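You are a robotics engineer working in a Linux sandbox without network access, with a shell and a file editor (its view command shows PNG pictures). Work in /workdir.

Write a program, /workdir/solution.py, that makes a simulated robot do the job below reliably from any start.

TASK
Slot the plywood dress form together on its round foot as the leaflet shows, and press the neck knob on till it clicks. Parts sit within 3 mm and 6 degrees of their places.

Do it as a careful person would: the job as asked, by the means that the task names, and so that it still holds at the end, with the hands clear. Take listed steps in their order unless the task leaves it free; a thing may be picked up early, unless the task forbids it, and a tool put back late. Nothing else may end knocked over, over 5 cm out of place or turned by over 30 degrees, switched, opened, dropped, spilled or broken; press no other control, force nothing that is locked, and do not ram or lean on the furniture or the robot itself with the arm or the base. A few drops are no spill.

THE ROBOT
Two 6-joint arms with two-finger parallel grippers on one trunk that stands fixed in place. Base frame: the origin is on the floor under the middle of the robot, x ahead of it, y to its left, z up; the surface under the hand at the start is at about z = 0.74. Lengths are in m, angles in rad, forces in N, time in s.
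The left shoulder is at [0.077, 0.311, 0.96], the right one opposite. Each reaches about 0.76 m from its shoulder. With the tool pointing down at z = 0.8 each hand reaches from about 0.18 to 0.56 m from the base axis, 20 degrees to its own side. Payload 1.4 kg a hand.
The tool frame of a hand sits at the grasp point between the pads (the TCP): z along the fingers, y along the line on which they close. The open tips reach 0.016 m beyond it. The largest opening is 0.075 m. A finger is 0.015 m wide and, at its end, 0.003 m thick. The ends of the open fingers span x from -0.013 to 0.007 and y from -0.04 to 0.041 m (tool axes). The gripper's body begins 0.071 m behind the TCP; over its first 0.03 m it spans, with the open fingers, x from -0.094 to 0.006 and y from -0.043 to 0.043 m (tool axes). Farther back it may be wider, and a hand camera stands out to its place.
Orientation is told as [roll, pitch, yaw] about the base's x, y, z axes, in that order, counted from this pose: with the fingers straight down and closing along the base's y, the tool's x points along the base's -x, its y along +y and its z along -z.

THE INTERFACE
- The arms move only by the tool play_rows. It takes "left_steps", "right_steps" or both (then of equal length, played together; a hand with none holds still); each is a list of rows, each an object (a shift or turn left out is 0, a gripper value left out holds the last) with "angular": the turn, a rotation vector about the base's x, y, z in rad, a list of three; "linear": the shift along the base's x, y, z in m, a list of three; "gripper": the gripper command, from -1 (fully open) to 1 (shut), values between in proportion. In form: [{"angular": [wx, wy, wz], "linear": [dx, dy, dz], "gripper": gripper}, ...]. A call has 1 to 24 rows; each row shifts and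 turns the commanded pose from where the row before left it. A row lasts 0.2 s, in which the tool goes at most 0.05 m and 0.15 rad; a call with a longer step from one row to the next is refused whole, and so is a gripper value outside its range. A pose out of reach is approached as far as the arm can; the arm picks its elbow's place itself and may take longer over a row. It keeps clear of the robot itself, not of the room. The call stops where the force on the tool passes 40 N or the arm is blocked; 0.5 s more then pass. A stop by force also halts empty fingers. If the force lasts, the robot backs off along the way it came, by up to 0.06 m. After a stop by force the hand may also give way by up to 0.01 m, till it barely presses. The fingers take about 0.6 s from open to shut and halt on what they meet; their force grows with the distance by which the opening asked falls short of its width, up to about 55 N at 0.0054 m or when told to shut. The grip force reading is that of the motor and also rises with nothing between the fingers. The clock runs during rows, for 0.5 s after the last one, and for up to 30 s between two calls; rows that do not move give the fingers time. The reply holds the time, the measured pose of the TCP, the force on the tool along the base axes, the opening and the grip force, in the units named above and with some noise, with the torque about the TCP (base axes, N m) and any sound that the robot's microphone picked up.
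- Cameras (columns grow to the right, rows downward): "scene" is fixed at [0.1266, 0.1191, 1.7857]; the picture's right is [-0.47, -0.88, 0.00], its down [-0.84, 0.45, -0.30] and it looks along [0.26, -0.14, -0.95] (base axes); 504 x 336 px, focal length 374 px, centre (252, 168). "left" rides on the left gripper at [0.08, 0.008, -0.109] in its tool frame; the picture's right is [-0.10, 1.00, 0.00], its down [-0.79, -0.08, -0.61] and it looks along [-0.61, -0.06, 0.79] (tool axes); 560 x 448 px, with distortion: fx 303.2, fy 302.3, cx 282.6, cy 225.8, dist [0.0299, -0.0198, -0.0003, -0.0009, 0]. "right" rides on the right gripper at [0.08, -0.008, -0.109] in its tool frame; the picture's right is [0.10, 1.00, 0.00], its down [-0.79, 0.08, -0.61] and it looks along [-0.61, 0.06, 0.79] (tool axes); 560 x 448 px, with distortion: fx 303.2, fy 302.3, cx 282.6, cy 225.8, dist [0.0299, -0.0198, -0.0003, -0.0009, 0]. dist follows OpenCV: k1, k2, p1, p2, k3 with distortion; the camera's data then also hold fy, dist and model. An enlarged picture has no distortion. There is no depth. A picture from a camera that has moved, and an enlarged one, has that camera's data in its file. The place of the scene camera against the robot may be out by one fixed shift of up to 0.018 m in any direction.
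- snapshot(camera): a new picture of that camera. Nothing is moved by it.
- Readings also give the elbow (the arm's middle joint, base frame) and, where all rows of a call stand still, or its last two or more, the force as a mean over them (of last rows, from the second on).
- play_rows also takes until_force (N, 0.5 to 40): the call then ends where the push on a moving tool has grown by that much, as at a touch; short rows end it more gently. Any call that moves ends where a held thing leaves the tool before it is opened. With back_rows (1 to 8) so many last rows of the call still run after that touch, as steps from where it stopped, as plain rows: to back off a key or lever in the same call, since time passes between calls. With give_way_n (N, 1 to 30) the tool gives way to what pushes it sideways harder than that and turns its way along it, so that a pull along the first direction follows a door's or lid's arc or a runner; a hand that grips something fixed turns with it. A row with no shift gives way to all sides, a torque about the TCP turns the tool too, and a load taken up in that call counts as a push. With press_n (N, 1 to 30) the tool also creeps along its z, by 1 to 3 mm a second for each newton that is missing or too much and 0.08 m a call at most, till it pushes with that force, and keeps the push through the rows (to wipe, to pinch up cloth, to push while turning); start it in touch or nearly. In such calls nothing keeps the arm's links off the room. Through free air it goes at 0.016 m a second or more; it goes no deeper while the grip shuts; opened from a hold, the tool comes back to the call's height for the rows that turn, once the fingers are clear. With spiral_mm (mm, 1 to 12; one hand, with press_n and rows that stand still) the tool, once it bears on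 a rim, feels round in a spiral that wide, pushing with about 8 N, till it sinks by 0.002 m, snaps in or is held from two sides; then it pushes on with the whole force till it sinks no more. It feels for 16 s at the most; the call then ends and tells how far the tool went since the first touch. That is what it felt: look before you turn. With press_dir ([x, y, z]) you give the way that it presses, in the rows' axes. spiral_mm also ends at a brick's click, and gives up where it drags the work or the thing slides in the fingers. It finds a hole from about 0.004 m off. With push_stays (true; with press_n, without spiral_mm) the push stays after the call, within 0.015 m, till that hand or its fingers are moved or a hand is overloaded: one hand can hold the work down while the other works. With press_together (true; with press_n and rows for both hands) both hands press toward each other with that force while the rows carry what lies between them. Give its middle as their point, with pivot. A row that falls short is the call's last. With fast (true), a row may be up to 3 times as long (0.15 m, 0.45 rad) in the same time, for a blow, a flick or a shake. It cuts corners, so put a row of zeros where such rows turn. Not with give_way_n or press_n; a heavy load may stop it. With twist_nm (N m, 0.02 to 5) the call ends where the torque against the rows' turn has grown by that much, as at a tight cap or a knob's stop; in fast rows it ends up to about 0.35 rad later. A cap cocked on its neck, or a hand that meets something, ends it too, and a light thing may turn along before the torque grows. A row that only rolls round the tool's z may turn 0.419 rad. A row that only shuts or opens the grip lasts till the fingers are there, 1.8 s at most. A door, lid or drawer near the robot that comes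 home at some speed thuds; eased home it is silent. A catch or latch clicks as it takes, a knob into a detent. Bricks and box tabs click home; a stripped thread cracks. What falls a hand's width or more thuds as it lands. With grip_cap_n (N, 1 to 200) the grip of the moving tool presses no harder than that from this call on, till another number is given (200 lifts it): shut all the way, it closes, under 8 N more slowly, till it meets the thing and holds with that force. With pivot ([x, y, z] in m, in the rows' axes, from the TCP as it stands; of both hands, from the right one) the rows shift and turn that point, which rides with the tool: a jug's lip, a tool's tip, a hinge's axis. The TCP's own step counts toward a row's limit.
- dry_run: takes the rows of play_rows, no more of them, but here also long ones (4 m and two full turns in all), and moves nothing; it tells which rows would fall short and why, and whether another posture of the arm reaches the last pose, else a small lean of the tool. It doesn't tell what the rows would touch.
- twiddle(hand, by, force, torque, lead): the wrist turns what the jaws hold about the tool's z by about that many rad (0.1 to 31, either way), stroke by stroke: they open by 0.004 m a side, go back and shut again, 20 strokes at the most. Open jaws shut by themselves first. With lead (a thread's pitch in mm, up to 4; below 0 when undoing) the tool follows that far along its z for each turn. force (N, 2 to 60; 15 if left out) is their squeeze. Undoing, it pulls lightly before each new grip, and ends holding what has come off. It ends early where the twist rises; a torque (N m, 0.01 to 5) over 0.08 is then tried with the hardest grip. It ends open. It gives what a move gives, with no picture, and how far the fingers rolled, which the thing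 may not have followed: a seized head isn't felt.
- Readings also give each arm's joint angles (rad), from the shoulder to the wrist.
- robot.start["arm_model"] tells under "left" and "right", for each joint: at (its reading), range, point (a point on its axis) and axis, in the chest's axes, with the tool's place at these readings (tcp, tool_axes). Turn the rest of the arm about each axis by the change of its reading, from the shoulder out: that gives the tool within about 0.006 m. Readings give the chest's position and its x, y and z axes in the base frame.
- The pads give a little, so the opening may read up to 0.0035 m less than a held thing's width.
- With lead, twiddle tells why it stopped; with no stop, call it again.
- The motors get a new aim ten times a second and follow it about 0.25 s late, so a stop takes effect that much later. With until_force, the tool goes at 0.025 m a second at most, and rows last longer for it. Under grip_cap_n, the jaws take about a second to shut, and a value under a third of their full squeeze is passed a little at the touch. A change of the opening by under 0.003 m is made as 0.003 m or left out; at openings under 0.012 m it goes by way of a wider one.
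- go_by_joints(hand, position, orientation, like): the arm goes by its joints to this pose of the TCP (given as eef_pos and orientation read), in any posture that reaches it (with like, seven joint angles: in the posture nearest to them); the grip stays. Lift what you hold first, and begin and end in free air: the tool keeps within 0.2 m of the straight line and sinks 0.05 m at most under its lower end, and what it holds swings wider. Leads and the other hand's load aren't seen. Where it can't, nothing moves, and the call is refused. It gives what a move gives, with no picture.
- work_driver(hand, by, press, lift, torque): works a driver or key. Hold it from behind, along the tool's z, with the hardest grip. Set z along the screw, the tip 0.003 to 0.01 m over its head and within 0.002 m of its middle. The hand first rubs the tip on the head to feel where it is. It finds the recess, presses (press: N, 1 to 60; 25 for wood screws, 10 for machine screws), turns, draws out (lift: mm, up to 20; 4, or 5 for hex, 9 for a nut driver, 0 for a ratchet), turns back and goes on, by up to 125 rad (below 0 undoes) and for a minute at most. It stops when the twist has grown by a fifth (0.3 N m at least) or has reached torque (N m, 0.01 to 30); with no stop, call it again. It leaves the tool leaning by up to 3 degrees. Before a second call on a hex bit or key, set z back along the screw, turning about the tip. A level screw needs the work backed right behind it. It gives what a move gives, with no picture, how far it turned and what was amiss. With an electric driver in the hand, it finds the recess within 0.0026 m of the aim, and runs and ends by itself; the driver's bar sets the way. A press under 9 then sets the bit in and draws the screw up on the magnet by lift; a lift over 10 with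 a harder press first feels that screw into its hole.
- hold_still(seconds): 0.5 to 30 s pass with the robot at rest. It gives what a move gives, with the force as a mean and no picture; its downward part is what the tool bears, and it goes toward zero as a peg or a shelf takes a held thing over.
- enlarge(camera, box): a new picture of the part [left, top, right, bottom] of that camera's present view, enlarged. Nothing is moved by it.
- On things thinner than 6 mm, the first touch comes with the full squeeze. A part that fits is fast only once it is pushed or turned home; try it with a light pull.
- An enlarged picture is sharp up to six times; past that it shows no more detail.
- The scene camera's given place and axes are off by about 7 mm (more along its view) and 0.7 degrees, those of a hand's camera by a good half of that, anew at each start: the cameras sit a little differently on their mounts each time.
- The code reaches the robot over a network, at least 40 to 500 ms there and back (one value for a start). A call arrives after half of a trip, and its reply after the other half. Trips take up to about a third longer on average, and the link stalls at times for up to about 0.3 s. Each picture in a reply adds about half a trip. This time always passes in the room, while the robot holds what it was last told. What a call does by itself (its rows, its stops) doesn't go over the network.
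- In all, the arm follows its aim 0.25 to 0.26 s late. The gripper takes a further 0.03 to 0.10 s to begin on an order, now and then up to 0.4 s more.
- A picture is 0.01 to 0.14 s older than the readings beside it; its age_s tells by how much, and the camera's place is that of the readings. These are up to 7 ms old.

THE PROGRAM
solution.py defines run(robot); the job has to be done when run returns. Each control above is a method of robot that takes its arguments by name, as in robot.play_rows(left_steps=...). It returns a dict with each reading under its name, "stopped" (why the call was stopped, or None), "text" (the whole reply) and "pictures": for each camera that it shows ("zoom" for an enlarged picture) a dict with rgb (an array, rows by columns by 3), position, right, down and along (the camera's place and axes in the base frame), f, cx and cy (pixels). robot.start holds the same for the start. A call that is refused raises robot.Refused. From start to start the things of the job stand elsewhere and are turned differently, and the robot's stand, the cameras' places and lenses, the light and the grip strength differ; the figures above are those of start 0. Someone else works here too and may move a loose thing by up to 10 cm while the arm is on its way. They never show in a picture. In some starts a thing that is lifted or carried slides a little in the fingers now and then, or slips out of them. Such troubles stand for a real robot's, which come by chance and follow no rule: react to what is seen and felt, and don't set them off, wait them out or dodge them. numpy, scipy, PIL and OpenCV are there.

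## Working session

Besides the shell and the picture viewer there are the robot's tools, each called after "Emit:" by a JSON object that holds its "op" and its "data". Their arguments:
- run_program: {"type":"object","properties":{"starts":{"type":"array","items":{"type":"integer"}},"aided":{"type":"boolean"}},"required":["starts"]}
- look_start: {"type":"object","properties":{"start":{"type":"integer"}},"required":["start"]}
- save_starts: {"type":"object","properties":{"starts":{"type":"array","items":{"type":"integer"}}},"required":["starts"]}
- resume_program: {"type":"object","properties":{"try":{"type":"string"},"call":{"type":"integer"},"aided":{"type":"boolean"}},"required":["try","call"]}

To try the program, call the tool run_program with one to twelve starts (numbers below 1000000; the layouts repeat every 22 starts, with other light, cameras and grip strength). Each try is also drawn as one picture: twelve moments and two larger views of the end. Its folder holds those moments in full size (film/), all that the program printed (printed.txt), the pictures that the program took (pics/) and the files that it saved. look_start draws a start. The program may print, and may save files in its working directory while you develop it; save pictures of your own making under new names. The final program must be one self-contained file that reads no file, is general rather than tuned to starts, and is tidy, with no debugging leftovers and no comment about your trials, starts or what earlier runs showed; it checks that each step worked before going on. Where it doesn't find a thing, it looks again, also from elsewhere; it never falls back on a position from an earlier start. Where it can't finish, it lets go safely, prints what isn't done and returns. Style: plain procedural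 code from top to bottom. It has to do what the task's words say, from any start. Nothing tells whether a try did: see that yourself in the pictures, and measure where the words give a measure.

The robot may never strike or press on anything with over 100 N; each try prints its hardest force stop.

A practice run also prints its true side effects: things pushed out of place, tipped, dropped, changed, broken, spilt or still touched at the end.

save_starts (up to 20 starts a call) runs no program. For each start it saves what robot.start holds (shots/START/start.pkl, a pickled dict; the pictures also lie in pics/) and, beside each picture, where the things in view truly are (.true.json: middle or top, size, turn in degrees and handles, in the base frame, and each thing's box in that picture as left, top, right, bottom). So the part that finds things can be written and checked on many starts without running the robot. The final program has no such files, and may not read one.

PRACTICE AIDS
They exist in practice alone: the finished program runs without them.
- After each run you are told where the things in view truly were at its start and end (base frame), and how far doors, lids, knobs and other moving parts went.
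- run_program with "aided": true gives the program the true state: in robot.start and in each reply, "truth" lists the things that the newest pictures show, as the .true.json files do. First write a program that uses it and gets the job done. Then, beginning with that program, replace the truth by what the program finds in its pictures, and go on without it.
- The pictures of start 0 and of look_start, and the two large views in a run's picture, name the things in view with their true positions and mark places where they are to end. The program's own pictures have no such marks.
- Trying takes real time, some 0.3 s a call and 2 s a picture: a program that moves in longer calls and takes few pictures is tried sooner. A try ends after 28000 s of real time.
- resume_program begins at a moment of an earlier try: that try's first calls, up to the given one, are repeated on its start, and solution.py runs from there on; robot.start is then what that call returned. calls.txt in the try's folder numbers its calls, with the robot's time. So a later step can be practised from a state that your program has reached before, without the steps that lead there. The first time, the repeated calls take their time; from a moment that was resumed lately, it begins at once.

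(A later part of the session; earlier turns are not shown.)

Emit:
{"op": "run_program", "data": {"starts": [0,1,3,7,13,2], "aided": true}}

```text
start 0: the program ran to its end; ended at 929 s after 439 calls; force stops 0; side effects: none; picture: runs/019_start0/film.png
truly, at the start (base frame, m): weighted round foot middle [0.468, 0.033, 0.751], turned 66.0 degrees; short skirt panel middle [0.46, 0.295, 0.799], turned -95.0 degrees; tall skirt panel middle [0.615, 0.282, 0.811], turned -95.0 degrees; wide bodice panel middle [0.544, 0.338, 0.792], turned -95.0 degrees; narrow bodice panel middle [0.536, 0.237, 0.78], turned -95.0 degrees; large hoop middle [0.615, -0.211, 0.758], turned -91.0 degrees; middle hoop middle [0.474, -0.261, 0.758], turned -91.0 degrees; small hoop middle [0.505, -0.134, 0.758], turned -91.0 degrees; neck knob middle [0.547, -0.323, 0.761], turned -170.0 degrees; cardboard base middle [0.566, -0.428, 0.745], turned 91.0 degrees; dress panel board middle [0.52, 0.29, 0.75], turned -95.0 degrees; dress hoop board middle [0.545, -0.2, 0.748], turned -91.0 degrees
truly, at the end (base frame, m): weighted round foot middle [0.468, 0.032, 0.751], turned 84.0 degrees; short skirt panel middle [0.468, 0.032, 0.801], turned -96.0 degrees; tall skirt panel middle [0.468, 0.032, 0.813], turned 174.0 degrees; wide bodice panel middle [0.468, 0.031, 0.896], turned -96.0 degrees; narrow bodice panel middle [0.471, 0.031, 0.908], turned 174.0 degrees; large hoop middle [0.469, 0.032, 0.78], turned -73.0 degrees; middle hoop middle [0.468, 0.032, 0.806], turned -44.0 degrees; small hoop middle [0.468, 0.032, 0.83], turned -46.0 degrees; neck knob middle [0.468, 0.031, 0.941], turned -132.0 degrees; cardboard base middle [0.566, -0.428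, 0.745], turned 91.0 degrees; dress panel board middle [0.52, 0.29, 0.75], turned -95.0 degrees; dress hoop board middle [0.545, -0.2, 0.748], turned -91.0 degrees
 open 0.0751   
   play left 28 rows [  50.   -332.59  -69.82]  at [340.8  95.8 918.3] F [1.6, -0.2, 0.2] open 0.0751   
-- view 187 left f=474 call 431 t=528
   saw  foot n1 sup 0.91 col 0.82 share 0.31 off [0.04 0.04 0.01] [0.33 0.66 0.55]
   saw  short skirt n3 sup 0.74 col 0.48 share 0.21 off [ 0.92  0.18 -3.69] [-1.24 -1.73 -1.3 ]
   saw  tall skirt n1 sup 0.91 col 0.45 share 0.25 off [ 0.16 -0.13  0.54] [-0.11 -0.08 -0.15]
   saw  large hoop n1 sup 1.04 col 0.92 share 0.60 off [-0.33 -0.15  0.78] [-0.23  0.35  0.39]
   saw  middle hoop n1 sup 1.06 col 0.99 share 0.62 off [-0.19  0.07  0.53] [-0.1  -0.    0.08]
   saw  small hoop n1 sup 0.96 col 1.00 share 0.72 off [-0.19 -0.    0.46] [-0.13 -0.25  0.03]
   saw  wide bodice n2 sup 0.89 col 0.96 share 0.52 off [ 1.51  0.17 -8.04] [-3.14 -6.63 -0.25]
   saw  narrow bodice n1 sup 0.95 col 0.92 share 0.37 off [ 0.16 -0.13  0.35] [-0.1  -0.14 -0.12]
   saw  knob n1 sup 0.93 col 0.86 share 0.95 off [-0.13 -0.28  0.36] [ 0.11  0.2  -1.34]
   play left 28 rows [-49.55 332.75  71.3 ]  at [291.2 428.  989.4] F [-1.3, -1.7, -2.2] open 0.0751   
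   play right 1 rows [0. 0. 0.] -1.0 at [ 305.3 -414.8  998.1] F [-0.2, 0.7, -0.1] open 0.0751   
   play right 27 rows [ 41.34 360.77 -72.07]  at [347.3 -54.  927.5] F [0.0, -1.5, 0.9] open 0.0751   
-- view 188 right f=472 call 437 t=533
   saw  foot n1 sup 0.94 col 0.74 share 0.35 off [0.01 0.11 0.05] [-0.7   0.67  0.14]
   saw  short skirt n3 sup 0.70 col 0.48 share 0.25 off [-0.17  0.24  0.73] [-0.21  0.4   0.56]
   saw  tall skirt n3 sup 0.74 col 0.06 share 0.36 off [-0.61  0.42  0.95] [-0.93 -0.09 -0.85]
   saw  large hoop n1 sup 1.11 col 1.00 share 0.62 off [-0.14 -0.25  0.14] [-0.29  0.03  0.39]
   saw  middle hoop n1 sup 1.04 col 0.98 share 0.69 off [-0.16  0.07  0.08] [ 0.19  0.05 -0.22]
   saw  small hoop n1 sup 0.92 col 0.93 share 0.76 off [-0.22 -0.14  0.16] [ 0.52 -0.05 -0.26]
   saw  wide bodice n1 sup 0.95 col 0.97 share 0.51 off [-0.62  0.17  0.45] [ 0.36 -0.04 -0.12]
   saw  narrow bodice n1 sup 0.94 col 0.63 share 0.34 off [0.33 0.31 0.4 ] [ 0.09 -0.28 -0.14]
   saw  knob n1 sup 0.94 col 0.85 share 0.87 off [ 0.07 -0.04 -0.17] [ 0.45  0.21 -0.01]
DONE set()
   play right 27 rows [ -42.07 -361.79   67.56]  at [ 304.1 -415.6  992.2] F [-1.6, 2.5, -1.5] open 0.0751   
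views 188 calls 439 real 536 sim 929.0
[v59] SETBACK the tall skirt would not go into its seat
[v152] SETBACK the fingers did not close on the narrow bodice as they should
[v188] DONE set()

start 1: the program ran to its end; ended at 726 s after 452 calls; force stops 0; side effects: none; picture: runs/019_start1/film.png
truly, at the start (base frame, m): weighted round foot middle [0.498, 0.056, 0.751], turned 1.0 degrees; short skirt panel middle [0.47, 0.281, 0.799], turned -93.0 degrees; tall skirt panel middle [0.625, 0.272, 0.811], turned -93.0 degrees; wide bodice panel middle [0.553, 0.327, 0.792], turned -93.0 degrees; narrow bodice panel middle [0.547, 0.225, 0.78], turned -93.0 degrees; large hoop middle [0.6, -0.214, 0.758], turned -91.0 degrees; middle hoop middle [0.459, -0.264, 0.758], turned -91.0 degrees; small hoop middle [0.491, -0.137, 0.758], turned -91.0 degrees; neck knob middle [0.564, -0.043, 0.753], turned 168.0 degrees; dress hoop board middle [0.53, -0.203, 0.748], turned -91.0 degrees; dress panel board middle [0.53, 0.278, 0.75], turned -93.0 degrees
truly, at the end (base frame, m): weighted round foot middle [0.498, 0.056, 0.751], turned 1.0 degrees; short skirt panel middle [0.498, 0.057, 0.801], turned -89.0 degrees; tall skirt panel middle [0.497, 0.057, 0.813], turned -179.0 degrees; wide bodice panel middle [0.497, 0.057, 0.896], turned -86.0 degrees; narrow bodice panel middle [0.501, 0.058, 0.908], turned -176.0 degrees; large hoop middle [0.498, 0.057, 0.78], turned -122.0 degrees; middle hoop middle [0.498, 0.058, 0.806], turned -33.0 degrees; small hoop middle [0.497, 0.056, 0.83], turned -73.0 degrees; neck knob middle [0.497, 0.057, 0.941], turned 154.0 degrees; cardboard base middle [0.507, -0.444, 0.745], turned 97.0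 degrees; dress panel board middle [0.53, 0.278, 0.75], turned -93.0 degrees; dress hoop board middle [0.53, -0.203, 0.748], turned -91.0 degrees
-68.67]  at [366.4 122.1 923. ] F [3.0, -1.6, 1.1] open 0.0749   
-- view 170 left f=459 call 444 t=477
   saw  foot n1 sup 0.94 col 0.84 share 0.35 off [-0.06 -0.05 -0.02] [-1.   -0.21  0.76]
   saw  short skirt n3 sup 0.67 col 0.54 share 0.21 off [ 0.37 -0.24 -1.6 ] [ 0.08 -0.64 -0.46]
   saw  tall skirt n1 sup 0.85 col 0.49 share 0.26 off [-0.11  0.21  0.08] [ 0.06 -0.18  0.23]
   saw  large hoop n1 sup 1.05 col 0.90 share 0.62 off [ 0.13  0.3  -0.22] [-0.61  0.57 -0.21]
   saw  middle hoop n1 sup 1.02 col 0.99 share 0.66 off [-0.19  0.28 -1.17] [-0.2   0.11 -0.12]
   saw  small hoop n1 sup 0.89 col 1.00 share 0.72 off [-0.42  0.01 -0.83] [-1.29 -0.7  -0.73]
   saw  wide bodice n3 sup 0.84 col 0.95 share 0.53 off [ 0.55 -0.08  1.2 ] [-0.13 -0.63  0.37]
   saw  narrow bodice n1 sup 0.95 col 0.93 share 0.38 off [ 0.2  -0.12  0.01] [ 0.1  -0.02 -0.17]
   saw  knob n1 sup 0.93 col 0.87 share 0.91 off [-0.09  0.15 -0.15] [-0.29 -0.45 -1.51]
   play left 23 rows [-65.88 290.19  70.41]  at [300.4 411.5 990.4] F [-0.3, -0.2, -1.8] open 0.0749   
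   play right 1 rows [0. 0. 0.] -1.0 at [ 284.1 -428.8  995.5] F [-0.2, -0.1, -0.5] open 0.0749   
   play right 29 rows [ 95.53 404.   -72.4 ]  at [380.9 -28.1 926.2] F [-0.6, -1.4, 0.2] open 0.0749   
-- view 171 right f=464 call 449 t=482
   saw  foot n1 sup 0.96 col 0.86 share 0.40 off [0.06 0.05 0.14] [-1.11 -0.25  0.61]
   saw  short skirt n3 sup 0.64 col 0.63 share 0.24 off [ 0.12  0.17 -0.31] [ 0.15 -0.08  0.25]
   saw  tall skirt n3 sup 0.64 col 0.23 share 0.29 off [ 0.63 -1.05 -1.26] [-2.15 -2.26  1.39]
   saw  large hoop n1 sup 1.04 col 0.94 share 0.63 off [-0.03  0.12 -0.23] [0.18 0.1  0.27]
   saw  middle hoop n1 sup 0.95 col 0.99 share 0.67 off [ 0.12  0.18 -0.42] [ 0.19  0.45 -0.2 ]
   saw  small hoop n3 sup 0.81 col 1.00 share 0.78 off [ 0.42 -0.7  -0.38] [ 1.43 -0.23 -0.64]
   saw  wide bodice n3 sup 0.79 col 0.99 share 0.51 off [-0.06  0.64  0.03] [ 0.16 -0.81  0.17]
   saw  narrow bodice n1 sup 0.90 col 0.92 share 0.38 off [-0.01 -0.08  0.12] [-0.08 -0.1  -0.15]
   saw  knob n1 sup 0.93 col 0.76 share 0.89 off [ 0.04 -0.01 -0.62] [ 0.35 -0.71 -0.16]
DONE set()
   play right 29 rows [ -96.81 -401.87   65.13]  at [ 283.  -426.4  986.7] F [-1.9, 1.0, -2.8] open 0.0749   
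   play right 6 rows [ 1.1  -3.82  4.54]  at [ 283.9 -431.8  994.5] F [0.2, 0.6, 0.4] open 0.0749   
views 171 calls 452 real 485 sim 726.0
[v147] SETDOWN knob 0.98 [0.35 0.02 0.76] -39.99999999999999 47.99999999999997
[v171] DONE set()

start 3: the program ran to its end; ended at 745 s after 454 calls; force stops 0; side effects: none; picture: runs/019_start3/film.png
truly, at the start (base frame, m): weighted round foot middle [0.466, 0.088, 0.751], turned 70.0 degrees; short skirt panel middle [0.474, 0.344, 0.799], turned -101.0 degrees; tall skirt panel middle [0.626, 0.313, 0.811], turned -101.0 degrees; wide bodice panel middle [0.562, 0.377, 0.792], turned -101.0 degrees; narrow bodice panel middle [0.542, 0.278, 0.78], turned -101.0 degrees; large hoop middle [0.61, -0.165, 0.758], turned -90.0 degrees; middle hoop middle [0.47, -0.217, 0.758], turned -90.0 degrees; small hoop middle [0.5, -0.09, 0.758], turned -90.0 degrees; neck knob middle [0.444, -0.017, 0.757], turned 72.0 degrees; dress panel board middle [0.532, 0.332, 0.75], turned -101.0 degrees; cardboard base middle [0.578, -0.386, 0.745], turned 81.0 degrees; dress hoop board middle [0.54, -0.155, 0.748], turned -90.0 degrees
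truly, at the end (base frame, m): weighted round foot middle [0.466, 0.088, 0.751], turned 88.0 degrees; short skirt panel middle [0.466, 0.088, 0.801], turned -92.0 degrees; tall skirt panel middle [0.467, 0.088, 0.813], turned 178.0 degrees; wide bodice panel middle [0.467, 0.088, 0.896], turned -93.0 degrees; narrow bodice panel middle [0.47, 0.088, 0.908], turned 177.0 degrees; large hoop middle [0.467, 0.088, 0.78], turned -40.0 degrees; middle hoop middle [0.467, 0.089, 0.806], turned -40.0 degrees; small hoop middle [0.467, 0.089, 0.83], turned -55.0 degrees; neck knob middle [0.467, 0.088, 0.941], turned 25.0 degrees; dress panel board middle [0.532, 0.332, 0.75], turned -101.0 degrees; cardboard base middle [0.578, -0.386, 0.745], turned 81.0 degrees; dress hoop board middle [0.54, -0.155, 0.748], turned -90.0 degrees
2.71]  at [293.  414.1 991.5] F [1.2, 1.0, 0.7] open 0.0403   
   play left 1 rows [0. 0. 0.] -1.0 at [293.1 413.8 991.4] F [0.7, 0.4, 0.5] open 0.075   
   play left 22 rows [  40.74 -260.86  -71.22]  at [334.7 154.4 921.8] F [3.9, -0.4, 0.8] open 0.075   
-- view 184 left f=464 call 447 t=491
   saw  foot n1 sup 0.95 col 0.91 share 0.31 off [ 0.16 -0.08  0.21] [-0.26  1.69  0.5 ]
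   saw  short skirt n3 sup 0.72 col 0.72 share 0.22 off [ 0.04 -0.26  0.21] [ 0.39 -0.28  0.04]
   saw  tall skirt n1 sup 0.86 col 0.60 share 0.25 off [-0.04  0.1   0.18] [-0.05 -0.14  0.26]
   saw  large hoop n1 sup 1.06 col 0.78 share 0.60 off [-0.33  0.01  0.25] [0.07 0.12 0.66]
   saw  middle hoop n1 sup 1.04 col 1.00 share 0.64 off [-0.16  0.03  0.06] [-0.05  0.04  0.06]
   saw  small hoop n1 sup 0.95 col 1.00 share 0.74 off [-0.17 -0.06 -0.05] [ 0.08 -0.45  0.04]
   saw  wide bodice n2 sup 0.93 col 0.99 share 0.53 off [ 1.57  0.52 -9.52] [-4.95 -9.12 -0.39]
   saw  narrow bodice n1 sup 0.93 col 0.91 share 0.46 off [ 0.28 -1.21  5.52] [-4.21  0.82 -0.01]
   saw  knob n1 sup 0.91 col 0.84 share 1.00 off [-0.63  0.41 -0.06] [ 0.31  0.4  -1.4 ]
   play left 22 rows [-37.57 258.12  70.15]  at [295.9 410.3 990.3] F [0.0, -0.9, 0.2] open 0.075   
   play right 1 rows [0. 0. 0.] -1.0 at [ 288.8 -426.3  987.9] F [0.5, 0.5, 0.3] open 0.075   
   play right 32 rows [ 58.29 426.93 -66.42]  at [347.4   0.3 924.1] F [-0.7, -2.5, 0.5] open 0.075   
-- view 185 right f=470 call 452 t=496
   saw  foot n1 sup 0.92 col 0.81 share 0.40 off [ 0.22  0.33 -0.07] [ 0.35  2.2  -0.02]
   MISS short skirt n3 sup 0.57 col 0.48 share 0.26 off [1.34 1.59 1.6 ] [-0.37  1.09 -1.02]
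   saw  tall skirt n3 sup 0.65 col 0.09 share 0.25 off [ 2.11 -2.26  3.7 ] [-4.2  -2.41  5.79]
   saw  large hoop n1 sup 1.04 col 0.94 share 0.65 off [-0.32 -0.53 -0.31] [ 0.34  0.11 -0.83]
   saw  middle hoop n1 sup 1.01 col 0.98 share 0.69 off [-0.19  0.14 -0.33] [ 0.77 -0.19 -0.61]
   saw  small hoop n1 sup 0.90 col 0.99 share 0.78 off [-0.09 -0.54 -0.69] [ 0.59  0.14 -0.04]
   saw  wide bodice n1 sup 0.92 col 0.96 share 0.54 off [ 0.1  -0.11  0.89] [ 0.78  0.06 -0.12]
   saw  narrow bodice n1 sup 0.97 col 0.69 share 0.34 off [0.06 0.07 0.58] [ 0.34 -0.35  0.09]
   saw  knob n1 sup 0.91 col 0.76 share 0.95 off [-0.09  0.08  0.13] [ 0.61 -0.48 -0.11]
DONE set()
   play right 32 rows [ -58.34 -426.59   67.31]  at [ 288.9 -424.9  988.8] F [1.3, -0.5, -0.6] open 0.075   
views 185 calls 454 real 499 sim 745.4
[v185] DONE set()

start 7: the program ran to its end; ended at 1234 s after 782 calls; force stops 1, the hardest at 40 N; side effects: none; picture: runs/019_start7/film.png
truly, at the start (base frame, m): weighted round foot middle [0.487, 0.07, 0.751], turned 27.0 degrees; short skirt panel middle [0.449, 0.313, 0.799], turned -73.0 degrees; tall skirt panel middle [0.597, 0.358, 0.811], turned -73.0 degrees; wide bodice panel middle [0.511, 0.384, 0.792], turned -73.0 degrees; narrow bodice panel middle [0.54, 0.287, 0.78], turned -73.0 degrees; large hoop middle [0.622, -0.167, 0.758], turned -90.0 degrees; middle hoop middle [0.482, -0.219, 0.758], turned -90.0 degrees; small hoop middle [0.512, -0.092, 0.758], turned -90.0 degrees; neck knob middle [0.363, -0.184, 0.753], turned 105.0 degrees; cardboard base middle [0.539, -0.407, 0.745], turned 100.0 degrees; dress panel board middle [0.506, 0.331, 0.75], turned -73.0 degrees; dress hoop board middle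 [0.552, -0.157, 0.748], turned -90.0 degrees
truly, at the end (base frame, m): weighted round foot middle [0.488, 0.071, 0.751], turned 26.0 degrees; short skirt panel middle [0.488, 0.071, 0.801], turned -154.0 degrees; tall skirt panel middle [0.488, 0.07, 0.813], turned -64.0 degrees; wide bodice panel middle [0.488, 0.07, 0.896], turned -153.0 degrees; narrow bodice panel middle [0.486, 0.073, 0.908], turned -62.0 degrees; large hoop middle [0.488, 0.07, 0.78], turned -42.0 degrees; middle hoop middle [0.487, 0.07, 0.806], turned -97.0 degrees; small hoop middle [0.488, 0.071, 0.83], turned -32.0 degrees; neck knob middle [0.488, 0.07, 0.941], turned -64.0 degrees; dress panel board middle [0.506, 0.331, 0.75], turned -73.0 degrees; cardboard base middle [0.539, -0.407, 0.745], turned 100.0 degrees; dress hoop board middle [0.574, -0.191, 0.748], turned -82.0 degrees
saw  tall skirt n3 sup 0.84 col 0.47 share 0.24 off [-0.09 -0.13 -0.32] [ 0.07 -0.08  0.02]
   saw  large hoop n1 sup 1.06 col 0.94 share 0.64 off [-0.25 -0.01  0.04] [-0.41 -0.26  0.22]
   saw  middle hoop n1 sup 1.06 col 0.98 share 0.67 off [ 0.06 -0.06  0.28] [ 0.75  0.17 -0.11]
   saw  small hoop n1 sup 0.92 col 1.00 share 0.73 off [-0.09  0.06  0.13] [-0.31 -0.54 -0.2 ]
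   saw  wide bodice n1 sup 0.93 col 0.94 share 0.53 off [0.5  0.2  0.72] [-0.03 -0.38  0.25]
   saw  narrow bodice n1 sup 0.93 col 0.55 share 0.43 off [0.07 0.02 0.31] [-0.26 -0.02 -0.09]
   saw  knob n1 sup 0.95 col 0.84 share 0.75 off [0.03 0.14 0.28] [ 0.49 -0.79 -1.43]
   play left 23 rows [-68.89 282.71  74.89]  at [289.7 421.9 988.1] F [-2.1, -1.9, -2.9] open 0.075  ['stops so far: 1, the hardest at 40 N'] ['stops so far']
   play right 1 rows [0. 0. 0.] -1.0 at [ 291.8 -417.9  992.4] F [0.1, -0.2, 0.3] open 0.075  ['stops so far: 1, the hardest at 40 N'] ['stops so far']
   play right 29 rows [ 77.2  401.37 -70.96]  at [370.  -18.1 923.7] F [1.3, 1.3, 0.8] open 0.075  ['stops so far: 1, the hardest at 40 N'] ['stops so far']
-- view 276 right f=468 call 780 t=799
   saw  foot n1 sup 0.93 col 0.68 share 0.33 off [-0.02  0.26 -0.01] [-0.57 -0.26 -0.11]
   saw  short skirt n3 sup 0.70 col 1.00 share 0.21 off [-0.14 -0.22 -0.42] [-0.66 -0.69  0.58]
   saw  tall skirt n1 sup 0.94 col 0.47 share 0.26 off [ 0.08 -0.05  1.47] [ 0.19 -0.18  0.14]
   saw  large hoop n1 sup 1.06 col 0.84 share 0.57 off [-0.05 -0.06  0.01] [ 0.46  0.21 -0.21]
   saw  middle hoop n1 sup 1.02 col 0.99 share 0.59 off [-0.01 -0.1   0.13] [ 0.31  0.65 -0.1 ]
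   saw  small hoop n3 sup 0.81 col 1.00 share 0.69 off [-0.25 -0.39 -0.34] [0.08 0.12 0.08]
   saw  wide bodice n1 sup 0.94 col 1.00 share 0.41 off [-0.1  -0.08  0.03] [-0.07  0.07 -0.13]
   saw  narrow bodice n1 sup 1.00 col 0.81 share 0.49 off [0.07 0.15 1.49] [-0.29 -0.37 -0.16]
   saw  knob n1 sup 0.93 col 0.81 share 0.93 off [-0.13  0.25 -0.47] [ 1.08  0.07 -0.21]
DONE set()
   play right 29 rows [ -78.21 -400.78   68.49]  at [ 291.1 -418.   987.6] F [0.5, 0.9, 0.5] open 0.075  ['stops so far: 1, the hardest at 40 N'] ['stops so far']
views 276 calls 782 real 802 sim 1234.3
[v83] SETBACK the short skirt would not go into its seat
[v176] SETBACK the middle hoop would not go into its seat
[v251] SETDOWN knob 1.02 [ 0.36 -0.02  0.76] -40.000000000000014 38.99999999999995
[v255] SETBACK the fingers did not close on the knob as they should
[v276] DONE set()

start 13: the program ran to its end; ended at 476 s after 281 calls; force stops 0; side effects: df large is still touched; picture: runs/019_start13/film.png
truly, at the start (base frame, m): weighted round foot middle [0.498, 0.033, 0.751], turned -30.0 degrees; short skirt panel middle [0.474, 0.296, 0.799], turned -95.0 degrees; tall skirt panel middle [0.629, 0.283, 0.811], turned -95.0 degrees; wide bodice panel middle [0.558, 0.339, 0.792], turned -95.0 degrees; narrow bodice panel middle [0.55, 0.238, 0.78], turned -95.0 degrees; large hoop middle [0.61, -0.215, 0.758], turned -90.0 degrees; middle hoop middle [0.47, -0.267, 0.758], turned -90.0 degrees; small hoop middle [0.5, -0.14, 0.758], turned -90.0 degrees; neck knob middle [0.327, -0.117, 0.753], turned -85.0 degrees; cardboard base middle [0.576, -0.457, 0.745], turned 61.0 degrees; dress hoop board middle [0.54, -0.205, 0.748], turned -90.0 degrees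; dress panel board middle [0.534, 0.291, 0.75], turned -95.0 degrees
truly, at the end (base frame, m): weighted round foot middle [0.499, 0.031, 0.751], turned -8.0 degrees; short skirt panel middle [0.499, 0.031, 0.801], turned -97.0 degrees; tall skirt panel middle [0.499, 0.031, 0.813], turned 172.0 degrees; wide bodice panel middle [0.558, 0.339, 0.792], turned -95.0 degrees; narrow bodice panel middle [0.55, 0.238, 0.78], turned -95.0 degrees; large hoop middle [0.498, 0.03, 0.958], turned -130.0 degrees; middle hoop middle [0.47, -0.267, 0.758], turned -90.0 degrees; small hoop middle [0.5, -0.14, 0.758], turned -90.0 degrees; dress hoop board middle [0.54, -0.205, 0.748], turned -90.0 degrees; dress panel board middle [0.534, 0.291, 0.75], turned -95.0 degrees; dress form leaflet middle [0.81, 0.025, 0.873], turned -90.0 degrees
hand has no free way
   play right 1 rows [ 0.   -0.01  0.01]  at [463.   -4.9 965. ] F [0.1, 0.0, 0.2] open 0.0112   
   play left 15 rows [ 140.26 -255.95  -72.47]  at [436.2 168.  919.6] F [2.3, 0.7, 0.1] open 0.075   
-- view 104 left f=672 call 271 t=309
   saw  foot n3 sup 0.80 col 0.73 share 0.43 off [-0.31  0.35 -0.1 ] [-0.33  0.29  0.19]
   saw  short skirt n1 sup 0.90 col 0.72 share 0.41 off [-0.03 -0.01 -0.08] [-0.1  -0.01  0.05]
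   saw  tall skirt n1 sup 0.89 col 0.59 share 0.63 off [ 0.03  0.09 -0.06] [ 0.12 -0.31 -0.09]
   play left 15 rows [-140.43  255.75   73.64]  at [298.  421.6 991.7] F [-2.3, -1.0, -2.7] open 0.075   
FIT large hoop 0.83
SETBACK the right hand has no free way
   play right 1 rows [ 0.   -0.01  0.01]  at [463.   -4.9 965.2] F [-0.1, 0.0, -0.7] open 0.0112   
   play left 15 rows [ 138.94 -254.45  -70.72]  at [435.6 169.9 922.1] F [-0.9, 0.3, -0.2] open 0.075   
-- view 105 left f=677 call 275 t=316
   saw  foot n3 sup 0.73 col 0.72 share 0.42 off [-0.49  0.51  0.23] [-0.35 -0.68 -0.07]
   saw  short skirt n1 sup 0.91 col 0.72 share 0.41 off [-0.   -0.01 -0.09] [-0.07  0.03  0.02]
   saw  tall skirt n1 sup 0.87 col 0.59 share 0.63 off [ 0.05  0.07 -0.02] [ 0.15 -0.34 -0.2 ]
   play left 15 rows [-139.91  254.1    70.67]  at [297.8 422.  993.6] F [0.5, -1.0, -1.3] open 0.075   
FIT large hoop 0.83
SETBACK the right hand has no free way
   play right 1 rows [ 0.   -0.01  0.01]  at [463.   -4.9 965.4] F [0.7, -0.3, 0.1] open 0.0112   
   play left 15 rows [ 138.87 -254.22  -72.5 ]  at [433.6 170.2 924.1] F [-0.7, 0.7, 1.1] open 0.075   
   play left 6 rows [ 3.17 -2.53 -3.09]  at [438.5 167.3 921. ] F [-0.4, 0.3, 1.2] open 0.075   
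-- view 106 left f=679 call 280 t=325
   saw  foot n3 sup 0.77 col 0.79 share 0.41 off [-0.02 -0.04 -0.49] [ 0.47 -0.32 -0.32]
   saw  short skirt n1 sup 0.93 col 0.74 share 0.41 off [ 0.    0.04 -0.01] [ 0.09  0.11 -0.12]
   saw  tall skirt n1 sup 0.88 col 0.59 share 0.63 off [-0.01  0.05  0.05] [ 0.02 -0.16 -0.11]
   play left 15 rows [-142.74  256.87   71.68]  at [295.1 422.  988.7] F [0.5, -0.2, -0.9] open 0.075   
FIT large hoop 0.83
SETBACK the right hand has no free way
views 106 calls 281 real 328 sim 475.8
[v101] SETBACK the large hoop would not go into its seat
[v102] SETBACK the right hand has no free way
[v103] SETBACK the right hand has no free way
[v104] SETBACK the right hand has no free way
[v105] SETBACK the right hand has no free way
[v106] SETBACK the right hand has no free way

start 2: the program ran to its end; ended at 1033 s after 498 calls; force stops 0; side effects: none; picture: runs/019_start2/film.png
truly, at the start (base frame, m): weighted round foot middle [0.538, 0.026, 0.751], turned -83.0 degrees; short skirt panel middle [0.438, 0.265, 0.799], turned -81.0 degrees; tall skirt panel middle [0.591, 0.29, 0.811], turned -81.0 degrees; wide bodice panel middle [0.508, 0.327, 0.792], turned -81.0 degrees; narrow bodice panel middle [0.525, 0.227, 0.78], turned -81.0 degrees; large hoop middle [0.618, -0.216, 0.758], turned -91.0 degrees; middle hoop middle [0.478, -0.267, 0.758], turned -91.0 degrees; small hoop middle [0.509, -0.14, 0.758], turned -91.0 degrees; neck knob middle [0.465, -0.198, 0.761], turned -95.0 degrees; cardboard base middle [0.496, -0.439, 0.745], turned 89.0 degrees; dress panel board middle [0.497, 0.275, 0.75], turned -81.0 degrees; dress hoop board middle [0.548, -0.206, 0.748], turned -91.0 degrees
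truly, at the end (base frame, m): weighted round foot middle [0.538, 0.026, 0.751], turned -83.0 degrees; short skirt panel middle [0.538, 0.027, 0.801], turned -83.0 degrees; tall skirt panel middle [0.538, 0.026, 0.813], turned -173.0 degrees; wide bodice panel middle [0.538, 0.027, 0.896], turned -83.0 degrees; narrow bodice panel middle [0.542, 0.027, 0.908], turned -173.0 degrees; large hoop middle [0.537, 0.026, 0.78], turned -117.0 degrees; middle hoop middle [0.539, 0.026, 0.806], turned -26.0 degrees; small hoop middle [0.539, 0.027, 0.83], turned -51.0 degrees; neck knob middle [0.538, 0.027, 0.942], turned -51.0 degrees; cardboard base middle [0.496, -0.439, 0.745], turned 89.0 degrees; dress panel board middle [0.496, 0.275, 0.75], turned -81.0 degrees; dress hoop board middle [0.548, -0.206, 0.748], turned -91.0 degrees
02   
   play left 1 rows [0. 0. 0.] -1.0 at [301.3 426.2 994.9] F [0.1, -0.2, -0.1] open 0.075   
   play left 25 rows [ 102.75 -341.94  -65.76]  at [404.1  85.6 930.2] F [1.3, -0.5, 0.3] open 0.075   
-- view 214 left f=476 call 490 t=603
   saw  foot n1 sup 0.94 col 0.78 share 0.35 off [0.11 0.03 0.13] [-0.78  0.78 -0.17]
   saw  short skirt n3 sup 0.72 col 0.49 share 0.22 off [ 0.13 -0.17 -0.1 ] [-0.03 -0.34 -0.6 ]
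   saw  tall skirt n1 sup 0.85 col 0.43 share 0.25 off [-0.08  0.17  0.53] [-0.1  -0.15  0.16]
   saw  large hoop n1 sup 1.07 col 0.87 share 0.64 off [ 0.12 -0.21 -0.03] [-0.02  0.22  0.11]
   saw  middle hoop n1 sup 1.03 col 0.95 share 0.66 off [-0.01 -0.06 -0.18] [-0.06 -0.42 -0.16]
   saw  small hoop n1 sup 0.94 col 1.00 share 0.75 off [-0.27  0.01 -0.12] [ 0.08 -0.3   0.01]
   saw  wide bodice n2 sup 0.87 col 0.93 share 0.53 off [ 0.36 -0.61 -1.13] [-0.21 -0.36  0.03]
   saw  narrow bodice n1 sup 0.95 col 0.91 share 0.38 off [-0.22  0.19  0.01] [-0.05 -0.21  0.02]
   saw  knob n1 sup 0.88 col 0.89 share 1.00 off [-0.24  0.21  0.06] [ 0.66 -0.23 -1.21]
   play left 25 rows [-103.31  340.64   64.96]  at [298.9 424.7 992.6] F [-1.4, -2.4, -2.6] open 0.075   
   play right 1 rows [0. 0. 0.] -1.0 at [ 300.6 -424.3  992.1] F [-0.1, 0.4, -0.8] open 0.075   
   play right 28 rows [103.42 389.01 -64.64]  at [404.3 -35.8 929.7] F [0.0, -0.9, -0.2] open 0.075   
-- view 215 right f=475 call 496 t=609
   saw  foot n1 sup 0.93 col 0.83 share 0.41 off [-0.15  0.14 -0.34] [-0.53 -0.54  0.24]
   saw  short skirt n3 sup 0.80 col 0.59 share 0.22 off [-0.2   0.15  1.16] [-0.39 -0.07 -0.2 ]
   saw  tall skirt n3 sup 0.73 col 0.16 share 0.25 off [ 0.29 -0.25 -0.4 ] [-0.64  0.11  0.61]
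   saw  large hoop n1 sup 1.04 col 0.96 share 0.61 off [-0.01  0.06 -0.09] [ 0.07  0.46 -0.1 ]
   saw  middle hoop n1 sup 0.97 col 0.98 share 0.64 off [-0.05 -0.01 -0.34] [ 0.39 -0.33 -0.23]
   saw  small hoop n1 sup 0.87 col 0.99 share 0.71 off [ 0.03 -0.25 -0.33] [ 0.16 -0.04  0.  ]
   saw  wide bodice n1 sup 0.94 col 0.99 share 0.51 off [0.01 0.29 2.45] [ 0.22 -0.71  0.09]
   saw  narrow bodice n1 sup 0.90 col 0.79 share 0.38 off [-0.24 -0.11  0.08] [-0.08  0.21  0.23]
   saw  knob n1 sup 0.85 col 0.87 share 0.73 off [-0.04  0.43  0.18] [ 1.48  0.08 -0.22]
DONE set()
   play right 28 rows [-103.1  -388.82   63.06]  at [ 301.4 -423.7  988.7] F [-0.1, 0.6, -1.1] open 0.075   
views 215 calls 498 real 614 sim 1032.9
[v191] SETBACK the knob is not where it was
[v215] DONE set()
```

```bash
cd /workdir/runs; for s in 0 7 13; do echo "== $s"; grep -nE "^(LOWER|PLAN|TURN|SEATED|FIT|SETB|PRESS|SETD)" 019_start$s/printed.txt | cut -c1-110 | awk -F: '{k=$2; print $1":"k}' | sed 's/LOWER //; s/ aside / a /; s/ angle / g /' | awk -v s=$s '(s==0 && /tall|narrow/) || (s==7 && /short|middle|knob/) || (s==13 && /large/)' | head -75; done
```

```text
== 0
120:PLAN tall skirt ('left', (50, 0)) 0.87 1.0 heading -6 tilt 0
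135:FIT tall skirt 0.96
145:tall skirt 0 106 h 121.4 a 4.54 g 3.87
158:tall skirt 0 106 h 106.5 a 0.60 g 0.09
167:tall skirt 1 85 h 84.0 a 0.77 g 0.20
176:tall skirt 2 61 h 61.8 a 0.26 g 0.30
186:tall skirt 3 38 h 38.5 a 0.79 g 0.16
196:tall skirt 4 16 h 20.2 a 0.49 g 0.76
206:tall skirt 3 38 h 36.1 a 0.60 g 0.50
216:tall skirt 4 16 h 18.9 a 0.28 g 0.26
226:tall skirt 5 0 h 4.1 a 0.48 g 0.61
236:tall skirt 4 16 h 15.0 a 0.58 g 0.22
246:tall skirt 5 0 h 5.8 a 0.63 g 0.20
256:tall skirt 4 16 h 15.5 a 0.50 g 0.32
266:tall skirt 5 0 h 6.9 a 0.08 g 0.24
276:tall skirt 4 16 h 15.2 a 0.44 g 0.29
286:tall skirt 5 0 h 6.8 a 0.24 g 0.39
296:tall skirt 4 16 h 14.8 a 0.34 g 0.27
306:tall skirt 5 0 h 6.7 a 0.21 g 0.40
308:SETBACK the tall skirt would not go into its seat
316:FIT tall skirt 0.92
326:tall skirt 0 106 h 117.4 a 2.16 g 0.29
335:tall skirt 0 106 h 105.9 a 0.11 g 0.20
344:tall skirt 1 85 h 85.3 a 0.53 g 0.28
353:tall skirt 2 61 h 63.2 a 0.31 g 0.37
363:tall skirt 3 38 h 44.9 a 2.49 g 0.65
372:tall skirt 2 61 h 59.4 a 2.65 g 0.29
384:tall skirt 2 61 h 60.3 a 0.50 g 0.24
394:tall skirt 3 38 h 40.6 a 0.99 g 0.91
404:tall skirt 3 38 h 37.3 a 0.67 g 0.21
414:tall skirt 4 16 h 16.5 a 0.04 g 0.20
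424:tall skirt 5 0 h 0.3 a 0.19 g 0.14
435:SEATED tall skirt [-0.    0.22  0.06]
860:PLAN narrow bodice ('left', (55, 0)) 0.79 1.0 heading -6 tilt 0
873:SETBACK the fingers did not close on the narrow bodice as they should
902:PLAN narrow bodice ('left', (55, 0)) 0.78 1.0 heading -6 tilt 0
917:FIT narrow bodice 0.9
927:narrow bodice 0 68 h 78.5 a 0.59 g 0.98
936:narrow bodice 0 68 h 69.4 a 0.41 g 0.10
946:narrow bodice 1 44 h 43.3 a 0.41 g 0.20
957:narrow bodice 2 28 h 30.4 a 0.45 g 0.43
969:narrow bodice 3 0 h 1.6 a 0.50 g 1.03
982:SEATED narrow bodice [-0.04  0.4   1.08]
== 7
62:PLAN short skirt ('left', (40, 0)) 0.97 1.0 heading 16 tilt 0
82:FIT short skirt 1.0
98:short skirt 0 16 h 30.3 a 1.52 g 0.69
112:short skirt 0 16 h 30.1 a 1.33 g 0.80
126:short skirt 0 16 h 29.9 a 1.10 g 0.83
140:short skirt 0 16 h 29.7 a 0.99 g 0.85
154:short skirt 0 16 h 29.6 a 0.89 g 0.88
163:short skirt 1 6 h 29.6 a 0.81 g 0.97
172:short skirt 0 16 h 46.5 a 1.55 g 1.49
186:short skirt 0 16 h 33.7 a 2.81 g 0.67
200:short skirt 0 16 h 33.5 a 2.61 g 0.68
214:short skirt 0 16 h 33.2 a 2.42 g 0.67
228:short skirt 0 16 h 33.0 a 2.25 g 0.64
237:short skirt 1 6 h 33.0 a 2.22 g 0.64
246:short skirt 0 16 h 54.1 a 2.32 g 0.47
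260:short skirt 0 16 h 34.7 a 2.87 g 1.12
274:short skirt 0 16 h 34.1 a 2.90 g 1.13
288:short skirt 0 16 h 33.8 a 2.77 g 1.07
302:short skirt 0 16 h 33.6 a 2.56 g 1.05
311:short skirt 1 6 h 33.5 a 2.51 g 1.04
320:short skirt 0 16 h 54.5 a 3.08 g 1.24
334:short skirt 0 16 h 35.6 a 3.62 g 0.98
348:short skirt 0 16 h 35.4 a 3.43 g 0.93
362:short skirt 0 16 h 35.2 a 3.33 g 0.91
376:short skirt 0 16 h 35.0 a 3.23 g 0.84
385:short skirt 1 6 h 35.0 a 3.16 g 0.86
394:short skirt 0 16 h 56.1 a 3.97 g 0.77
408:short skirt 0 16 h 36.2 a 1.97 g 0.76
422:short skirt 0 16 h 36.1 a 1.78 g 0.76
436:short skirt 0 16 h 35.9 a 1.64 g 0.72
450:short skirt 0 16 h 35.7 a 1.54 g 0.73
459:short skirt 1 6 h 35.6 a 1.52 g 0.72
468:short skirt 0 16 h 58.9 a 1.38 g 0.78
482:short skirt 0 16 h 38.9 a 2.57 g 1.01
496:short skirt 0 16 h 38.7 a 2.41 g 1.02
510:short skirt 0 16 h 37.9 a 2.03 g 0.94
524:short skirt 0 16 h 37.7 a 2.02 g 0.93
533:short skirt 1 6 h 37.7 a 2.01 g 0.91
535:SETBACK the short skirt would not go into its seat
543:FIT short skirt 1.0
553:short skirt 0 16 h 31.3 a 1.71 g 0.78
564:short skirt 0 16 h 16.7 a 0.50 g 0.10
573:short skirt 1 6 h 5.6 a 0.40 g 0.13
582:short skirt 2 0 h 0.1 a 0.24 g 0.13
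592:SEATED short skirt [-0.    0.25  0.3 ]
786:PLAN middle hoop ('right', (50, 36.8)) 0.72 0.96 heading 2 tilt 0
801:FIT middle hoop 0.58
814:middle hoop 0 77 h 93.1 a 1.79 g 0.54
831:middle hoop 0 77 h 84.6 a 0.56 g 0.10
843:middle hoop 1 26 h 84.6 a 0.53 g 0.11
854:middle hoop 0 77 h 135.4 a 0.88 g 0.35
871:middle hoop 0 77 h 87.1 a 0.72 g 0.16
883:middle hoop 1 26 h 87.1 a 0.66 g 0.16
894:middle hoop 0 77 h 139.8 a 0.89 g 0.49
911:middle hoop 0 77 h 86.5 a 1.22 g 0.27
928:middle hoop 0 77 h 86.1 a 0.37 g 0.26
940:middle hoop 1 26 h 86.1 a 0.34 g 0.27
951:middle hoop 0 77 h 138.1 a 0.74 g 0.57
968:middle hoop 0 77 h 88.4 a 0.30 g 0.12
980:middle hoop 1 26 h 88.3 a 0.27 g 0.11
991:middle hoop 0 77 h 143.6 a 0.60 g 0.55
1008:middle hoop 0 77 h 87.2 a 0.82 g 0.25
1025:middle hoop 0 77 h 87.9 a 0.82 g 0.22
1042:middle hoop 0 77 h 87.9 a 0.62 g 0.13
1054:middle hoop 1 26 h 87.9 a 0.62 g 0.11
1065:middle hoop 0 77 h 144.7 a 0.42 g 0.53
1082:middle hoop 0 77 h 90.4 a 1.07 g 0.08
1099:middle hoop 0 77 h 88.3 a 0.30 g 0.10
1111:middle hoop 1 26 h 88.3 a 0.23 g 0.11
1113:SETBACK the middle hoop would not go into its seat
1123:FIT middle hoop 0.6
1135:middle hoop 0 77 h 93.1 a 0.88 g 0.42
1146:middle hoop 0 77 h 78.6 a 0.56 g 0.32
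1159:middle hoop 1 26 h 25.3 a 0.64 g 0.38
1172:middle hoop 2 9 h 8.4 a 1.18 g 0.05
== 13
299:PLAN large hoop ('right', (45, 47.8)) 0.86 0.96 heading 2 tilt 0
315:FIT large hoop 0.87
328:large hoop 0 103 h 115.0 a 2.67 g 0.16
344:large hoop 0 103 h 118.9 a 0.05 g 0.22
355:large hoop 1 28 h 118.8 a 0.05 g 0.27
366:large hoop 0 103 h 176.1 a 0.67 g 0.55
382:large hoop 0 103 h 113.2 a 1.05 g 0.51
398:large hoop 0 103 h 114.1 a 0.38 g 0.34
409:large hoop 1 28 h 114.0 a 0.38 g 0.35
420:large hoop 0 103 h 183.7 a 1.99 g 0.88
436:large hoop 0 103 h 113.8 a 0.85 g 0.13
452:large hoop 0 103 h 116.4 a 0.50 g 0.07
463:large hoop 1 28 h 116.4 a 0.52 g 0.03
474:large hoop 0 103 h 172.1 a 0.74 g 0.11
490:large hoop 0 103 h 113.0 a 0.62 g 0.21
501:large hoop 1 28 h 113.0 a 0.59 g 0.15
512:large hoop 0 103 h 172.9 a 0.50 g 0.12
528:large hoop 0 103 h 108.5 a 1.41 g 0.36
544:large hoop 0 103 h 106.7 a 0.60 g 0.32
555:large hoop 1 28 h 106.6 a 0.62 g 0.37
566:large hoop 0 103 h 178.3 a 1.52 g 0.42
582:large hoop 0 103 h 108.0 a 0.43 g 0.08
593:large hoop 1 28 h 107.9 a 0.39 g 0.06
595:SETBACK the large hoop would not go into its seat
604:FIT large hoop 0.83
613:FIT large hoop 0.83
622:FIT large hoop 0.83
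631:FIT large hoop 0.83
641:FIT large hoop 0.83
```

```bash
cd /workdir/runs; sed -n '82,172p' 019_start7/printed.txt | grep -vE "^   (saw|MISS)" | cut -c1-230 | head -42; echo ....; sed -n '315,366p' 019_start13/printed.txt | grep -vE "^   (saw|MISS)" | cut -c1-200; echo ....; sed -n '180,250p' 019_start0/printed.txt | grep -vE "^   (saw|MISS)" | cut -c1-160
```

```text
FIT short skirt 1.0
   play left 16 rows [  44.09 -242.58   -5.94]  at [489.5  72.1 854.1] F [0.6, 0.2, 1.1] open 0.0588   
   play right 39 rows [  74.34  494.97 -128.43]  at [393.8  29.5 939.5] F [-1.2, -3.3, -1.3] open 0.075   
   play right 15 rows [-26.48  49.91 -76.24]  at [393.1  30.7 938.8] F [-0.4, -0.9, 0.0] open 0.075   
   play right 15 rows [-25.78  48.71 -75.54]  at [393.1  30.7 938.9] F [-1.0, -0.8, 0.1] open 0.075   
   play right 13 rows [-20.62  38.97 -60.51]  at [393.1  30.7 938.9] F [-0.4, -0.9, 0.3] open 0.075   
   play right 13 rows [-20.62  38.97 -60.51]  at [393.1  30.8 938.9] F [0.1, -0.9, -0.3] open 0.075   
   play right 11 rows [-15.47  29.17 -45.38]  at [393.1  30.8 938.8] F [-0.9, -1.0, -0.4] open 0.075   
   play right 11 rows [-15.47  29.17 -45.32]  at [393.1  30.8 938.8] F [-0.7, -1.6, -0.3] open 0.075   
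-- view 12 right f=676 call 40 t=64
-- view 13 left f=441 call 41 t=65
   TRUE-ERR (part axes) [0.25 0.09 0.35] true rel [ 1.17  0.09 80.  ] tilts 0 0
LOWER short skirt 0 16 h 30.3 aside 1.52 angle 0.69
   play left 5 rows [ -1.2   -1.42 -14.3 ]  at [489.2  72.1 853.8] F [-0.3, -0.2, -0.4] open 0.0588   
   play left 5 rows [ -1.21  -1.42 -14.3 ]  at [489.2  72.1 853.8] F [0.5, 0.8, 0.4] open 0.0588   
   play left 5 rows [ -0.97  -1.14 -11.44]  at [489.2  72.1 853.7] F [-0.5, 0.0, 0.0] open 0.0588   
   play left 5 rows [ -0.97  -1.14 -11.36]  at [489.2  72.1 853.7] F [-0.2, -0.3, 0.4] open 0.0588   
   play left 5 rows [-0.73 -0.86 -8.52]  at [489.1  72.1 853.6] F [0.9, 0.9, 1.1] open 0.0588   
   play left 5 rows [-0.67 -0.86 -8.46]  at [489.1  72.1 853.6] F [-0.7, -0.4, -0.7] open 0.0588   
-- view 14 right f=701 call 48 t=70
-- view 15 left f=442 call 49 t=71
   TRUE-ERR (part axes) [0.05 0.15 0.11] true rel [ 1.17  0.1  80.  ] tilts 0 0
LOWER short skirt 0 16 h 30.1 aside 1.33 angle 0.80
   play left 5 rows [ -1.    -1.38 -14.06]  at [489.1  72.1 853.6] F [0.5, 0.6, 0.0] open 0.0588   
   play left 5 rows [ -1.    -1.38 -14.06]  at [488.9  71.9 853.4] F [0.6, 0.7, 0.3] open 0.0588   
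   play left 5 rows [ -0.65  -0.95 -11.09]  at [488.9  71.9 853.4] F [0.6, -0.1, 0.4] open 0.0588   
   play left 5 rows [ -0.65  -0.95 -11.09]  at [488.8  71.9 853.4] F [-0.5, -0.6, 0.5] open 0.0588   
   play left 5 rows [-0.43 -0.72 -8.32]  at [488.8  71.9 853.3] F [-0.5, 0.1, -0.6] open 0.0588   
   play left 5 rows [-0.43 -0.72 -8.26]  at [488.8  71.9 853.3] F [-0.7, 0.3, 0.3] open 0.0588   
-- view 16 right f=703 call 56 t=76
-- view 17 left f=442 call 57 t=77
   TRUE-ERR (part axes) [-0.19  0.14 -0.11] true rel [ 1.17  0.1  80.  ] tilts 0 0
LOWER short skirt 0 16 h 29.9 aside 1.10 angle 0.83
   play left 5 rows [ -0.79  -1.26 -13.84]  at [488.8  71.9 853.3] F [0.0, 1.0, 0.2] open 0.0588   
   play left 5 rows [ -0.79  -1.26 -13.84]  at [488.8  71.9 853.3] F [-0.5, -0.9, 0.6] open 0.0588   
   play left 5 rows [ -0.63  -1.01 -11.07]  at [488.8  71.9 853.2] F [0.0, 0.0, -0.2] open 0.0588   
   play left 5 rows [ -0.63  -1.01 -10.99]  at [488.8  71.9 853.2] F [-0.1, -0.6, -0.1] open 0.0588   
   play left 5 rows [-0.47 -0.76 -8.25]  at [488.7  71.9 853.2] F [0.1, 0.0, -0.2] open 0.0588   
   play left 5 rows [-0.41 -0.76 -8.25]  at [488.7  71.9 853.1] F [-0.8, 1.0, 0.1] open 0.0588   
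-- view 18 right f=700 call 64 t=82
-- view 19 left f=442 call 65 t=83
   TRUE-ERR (part axes) [-0.35  0.14 -0.26] true rel [ 1.2   0.18 80.  ] tilts 0 0
....
FIT large hoop 0.87
   play right 26 rows [-140.72  258.65   99.66]  at [465.2  -4.3 902.4] F [1.3, 1.5, 0.6] open 0.0115   
   play left 1 rows [0. 0. 0.] -1.0 at [296.5 425.4 997. ] F [0.6, -0.1, -1.1] open 0.075   
   play left 22 rows [ 211.29 -273.15  -65.15]  at [507.8 152.9 934.4] F [-4.3, -0.5, -1.0] open 0.075   
-- view 60 left f=971 call 152 t=167
-- view 61 right f=529 call 153 t=168
   TRUE-ERR (part axes) [ 0.66 -0.09  0.03] true rel [ 2.12  0.84 82.  ] tilts 0 0
LOWER large hoop 0 103 h 115.0 aside 2.67 angle 0.16
   play right 5 rows [ -2.3    1.47 -12.  ]  at [465.   -3.8 901.5] F [1.3, 1.2, -0.1] open 0.0112   
   play right 5 rows [ -2.     0.95 -11.21]  at [464.9  -3.8 901.5] F [0.9, 1.2, 0.4] open 0.0112   
   play right 5 rows [-1.52  0.76 -8.97]  at [463.7  -3.3 901.5] F [0.9, 0.0, 0.0] open 0.0112   
   play right 5 rows [-0.56  0.35 -8.98]  at [462.7  -3.  903.6] F [0.4, 0.1, 0.2] open 0.0112   
   play right 5 rows [ 0.18  0.07 -8.  ]  at [462.6  -2.8 905.1] F [-0.7, -1.2, -0.7] open 0.0112   
   play right 5 rows [ 0.24 -0.06 -8.91]  at [462.9  -2.9 906. ] F [0.2, -0.2, 0.9] open 0.0112   
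-- view 62 left f=994 call 160 t=174
-- view 63 right f=530 call 161 t=175
   TRUE-ERR (part axes) [ 0.22  0.03 -0.13] true rel [ 0.04  0.17 86.  ] tilts 0 0
LOWER large hoop 0 103 h 118.9 aside 0.05 angle 0.22
   play right 19 rows [ -0.47   0.39 -90.74]  at [462.9  -2.9 906. ] F [-0.8, -0.6, -0.4] open 0.0112   
-- view 64 left f=1010 call 163 t=177
-- view 65 right f=531 call 164 t=178
   TRUE-ERR (part axes) [ 0.19  0.05 -0.17] true rel [ 0.1   0.17 86.  ] tilts 0 0
LOWER large hoop 1 28 h 118.8 aside 0.05 angle 0.27
   play right 19 rows [ 0.47 -0.39 90.74]  at [462.5  -3.7 963.1] F [0.3, 0.9, 0.0] open 0.0112   
-- view 66 left f=664 call 166 t=181
-- view 67 right f=531 call 167 t=182
   TRUE-ERR (part axes) [0.59 0.31 0.09] true rel [  0.15  -0.06 143.  ] tilts 1 0
LOWER large hoop 0 103 h 176.1 aside 0.67 angle 0.55
....
-- view 35 left f=642 call 91 t=112
   TRUE-ERR (part axes) [ 0.44  0.49 -0.48] true rel [ 0.25 -0.09 51.  ] tilts 0 1
LOWER tall skirt 3 38 h 38.5 aside 0.79 angle 0.16
   play left 5 rows [ -0.79  -0.77 -22.49]  at [470.5  32.1 901.7] F [1.1, -0.7, 1.4] open 0.0246   
-- view 36 right f=644 call 93 t=115
-- view 37 left f=642 call 94 t=116
   TRUE-ERR (part axes) [-0.47  0.06  0.21] true rel [ 0.45 -0.2  32.  ] tilts 1 0
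LOWER tall skirt 4 16 h 20.2 aside 0.49 angle 0.76
   play left 5 rows [ 0.79  0.77 22.49]  at [470.4  32.2 918.5] F [4.8, -1.6, 0.7] open 0.0246   
-- view 38 right f=586 call 96 t=119
-- view 39 left f=642 call 97 t=120
   TRUE-ERR (part axes) [0.42 0.31 0.11] true rel [ 0.25 -0.07 48.  ] tilts 0 2
LOWER tall skirt 3 38 h 36.1 aside 0.60 angle 0.50
   play left 5 rows [ -1.39  -0.24 -20.11]  at [469.8  32.  900.9] F [1.0, -0.3, -0.1] open 0.0246   
-- view 40 right f=649 call 99 t=122
-- view 41 left f=642 call 100 t=123
   TRUE-ERR (part axes) [-0.17  0.24 -0.12] true rel [ 0.44 -0.18 31.  ] tilts 1 1
LOWER tall skirt 4 16 h 18.9 aside 0.28 angle 0.26
   play left 4 rows [ -0.15  -0.72 -19.84]  at [469.   31.4 885.7] F [0.2, 0.4, 0.5] open 0.0246   
-- view 42 right f=709 call 102 t=125
-- view 43 left f=642 call 103 t=126
   TRUE-ERR (part axes) [0.58 0.37 0.1 ] true rel [-0.62 -0.15 16.02] tilts 1 1
LOWER tall skirt 5 0 h 4.1 aside 0.48 angle 0.61
   play left 4 rows [ 0.15  0.72 19.84]  at [469.9  32.  897.3] F [-0.5, 0.0, -1.2] open 0.0246   
-- view 44 right f=662 call 105 t=128
-- view 45 left f=643 call 106 t=129
   TRUE-ERR (part axes) [-0.06  0.42 -0.01] true rel [ 0.36  0.03 27.  ] tilts 1 1
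LOWER tall skirt 4 16 h 15.0 aside 0.58 angle 0.22
   play left 4 rows [ -0.4   -0.38 -16.03]  at [469.4  32.6 888.3] F [6.8, -2.1, 0.4] open 0.0246   
-- view 46 right f=700 call 108 t=131
-- view 47 left f=643 call 109 t=132
   TRUE-ERR (part axes) [-0.23  0.55 -0.22] true rel [ 0.37 -0.02 18.  ] tilts 1 1
LOWER tall skirt 5 0 h 5.8 aside 0.63 angle 0.20
   play left 4 rows [ 0.4   0.38 16.03]  at [469.7  32.5 897.9] F [0.4, -0.6, -0.6] open 0.0246   
-- view 48 right f=664 call 111 t=135
```

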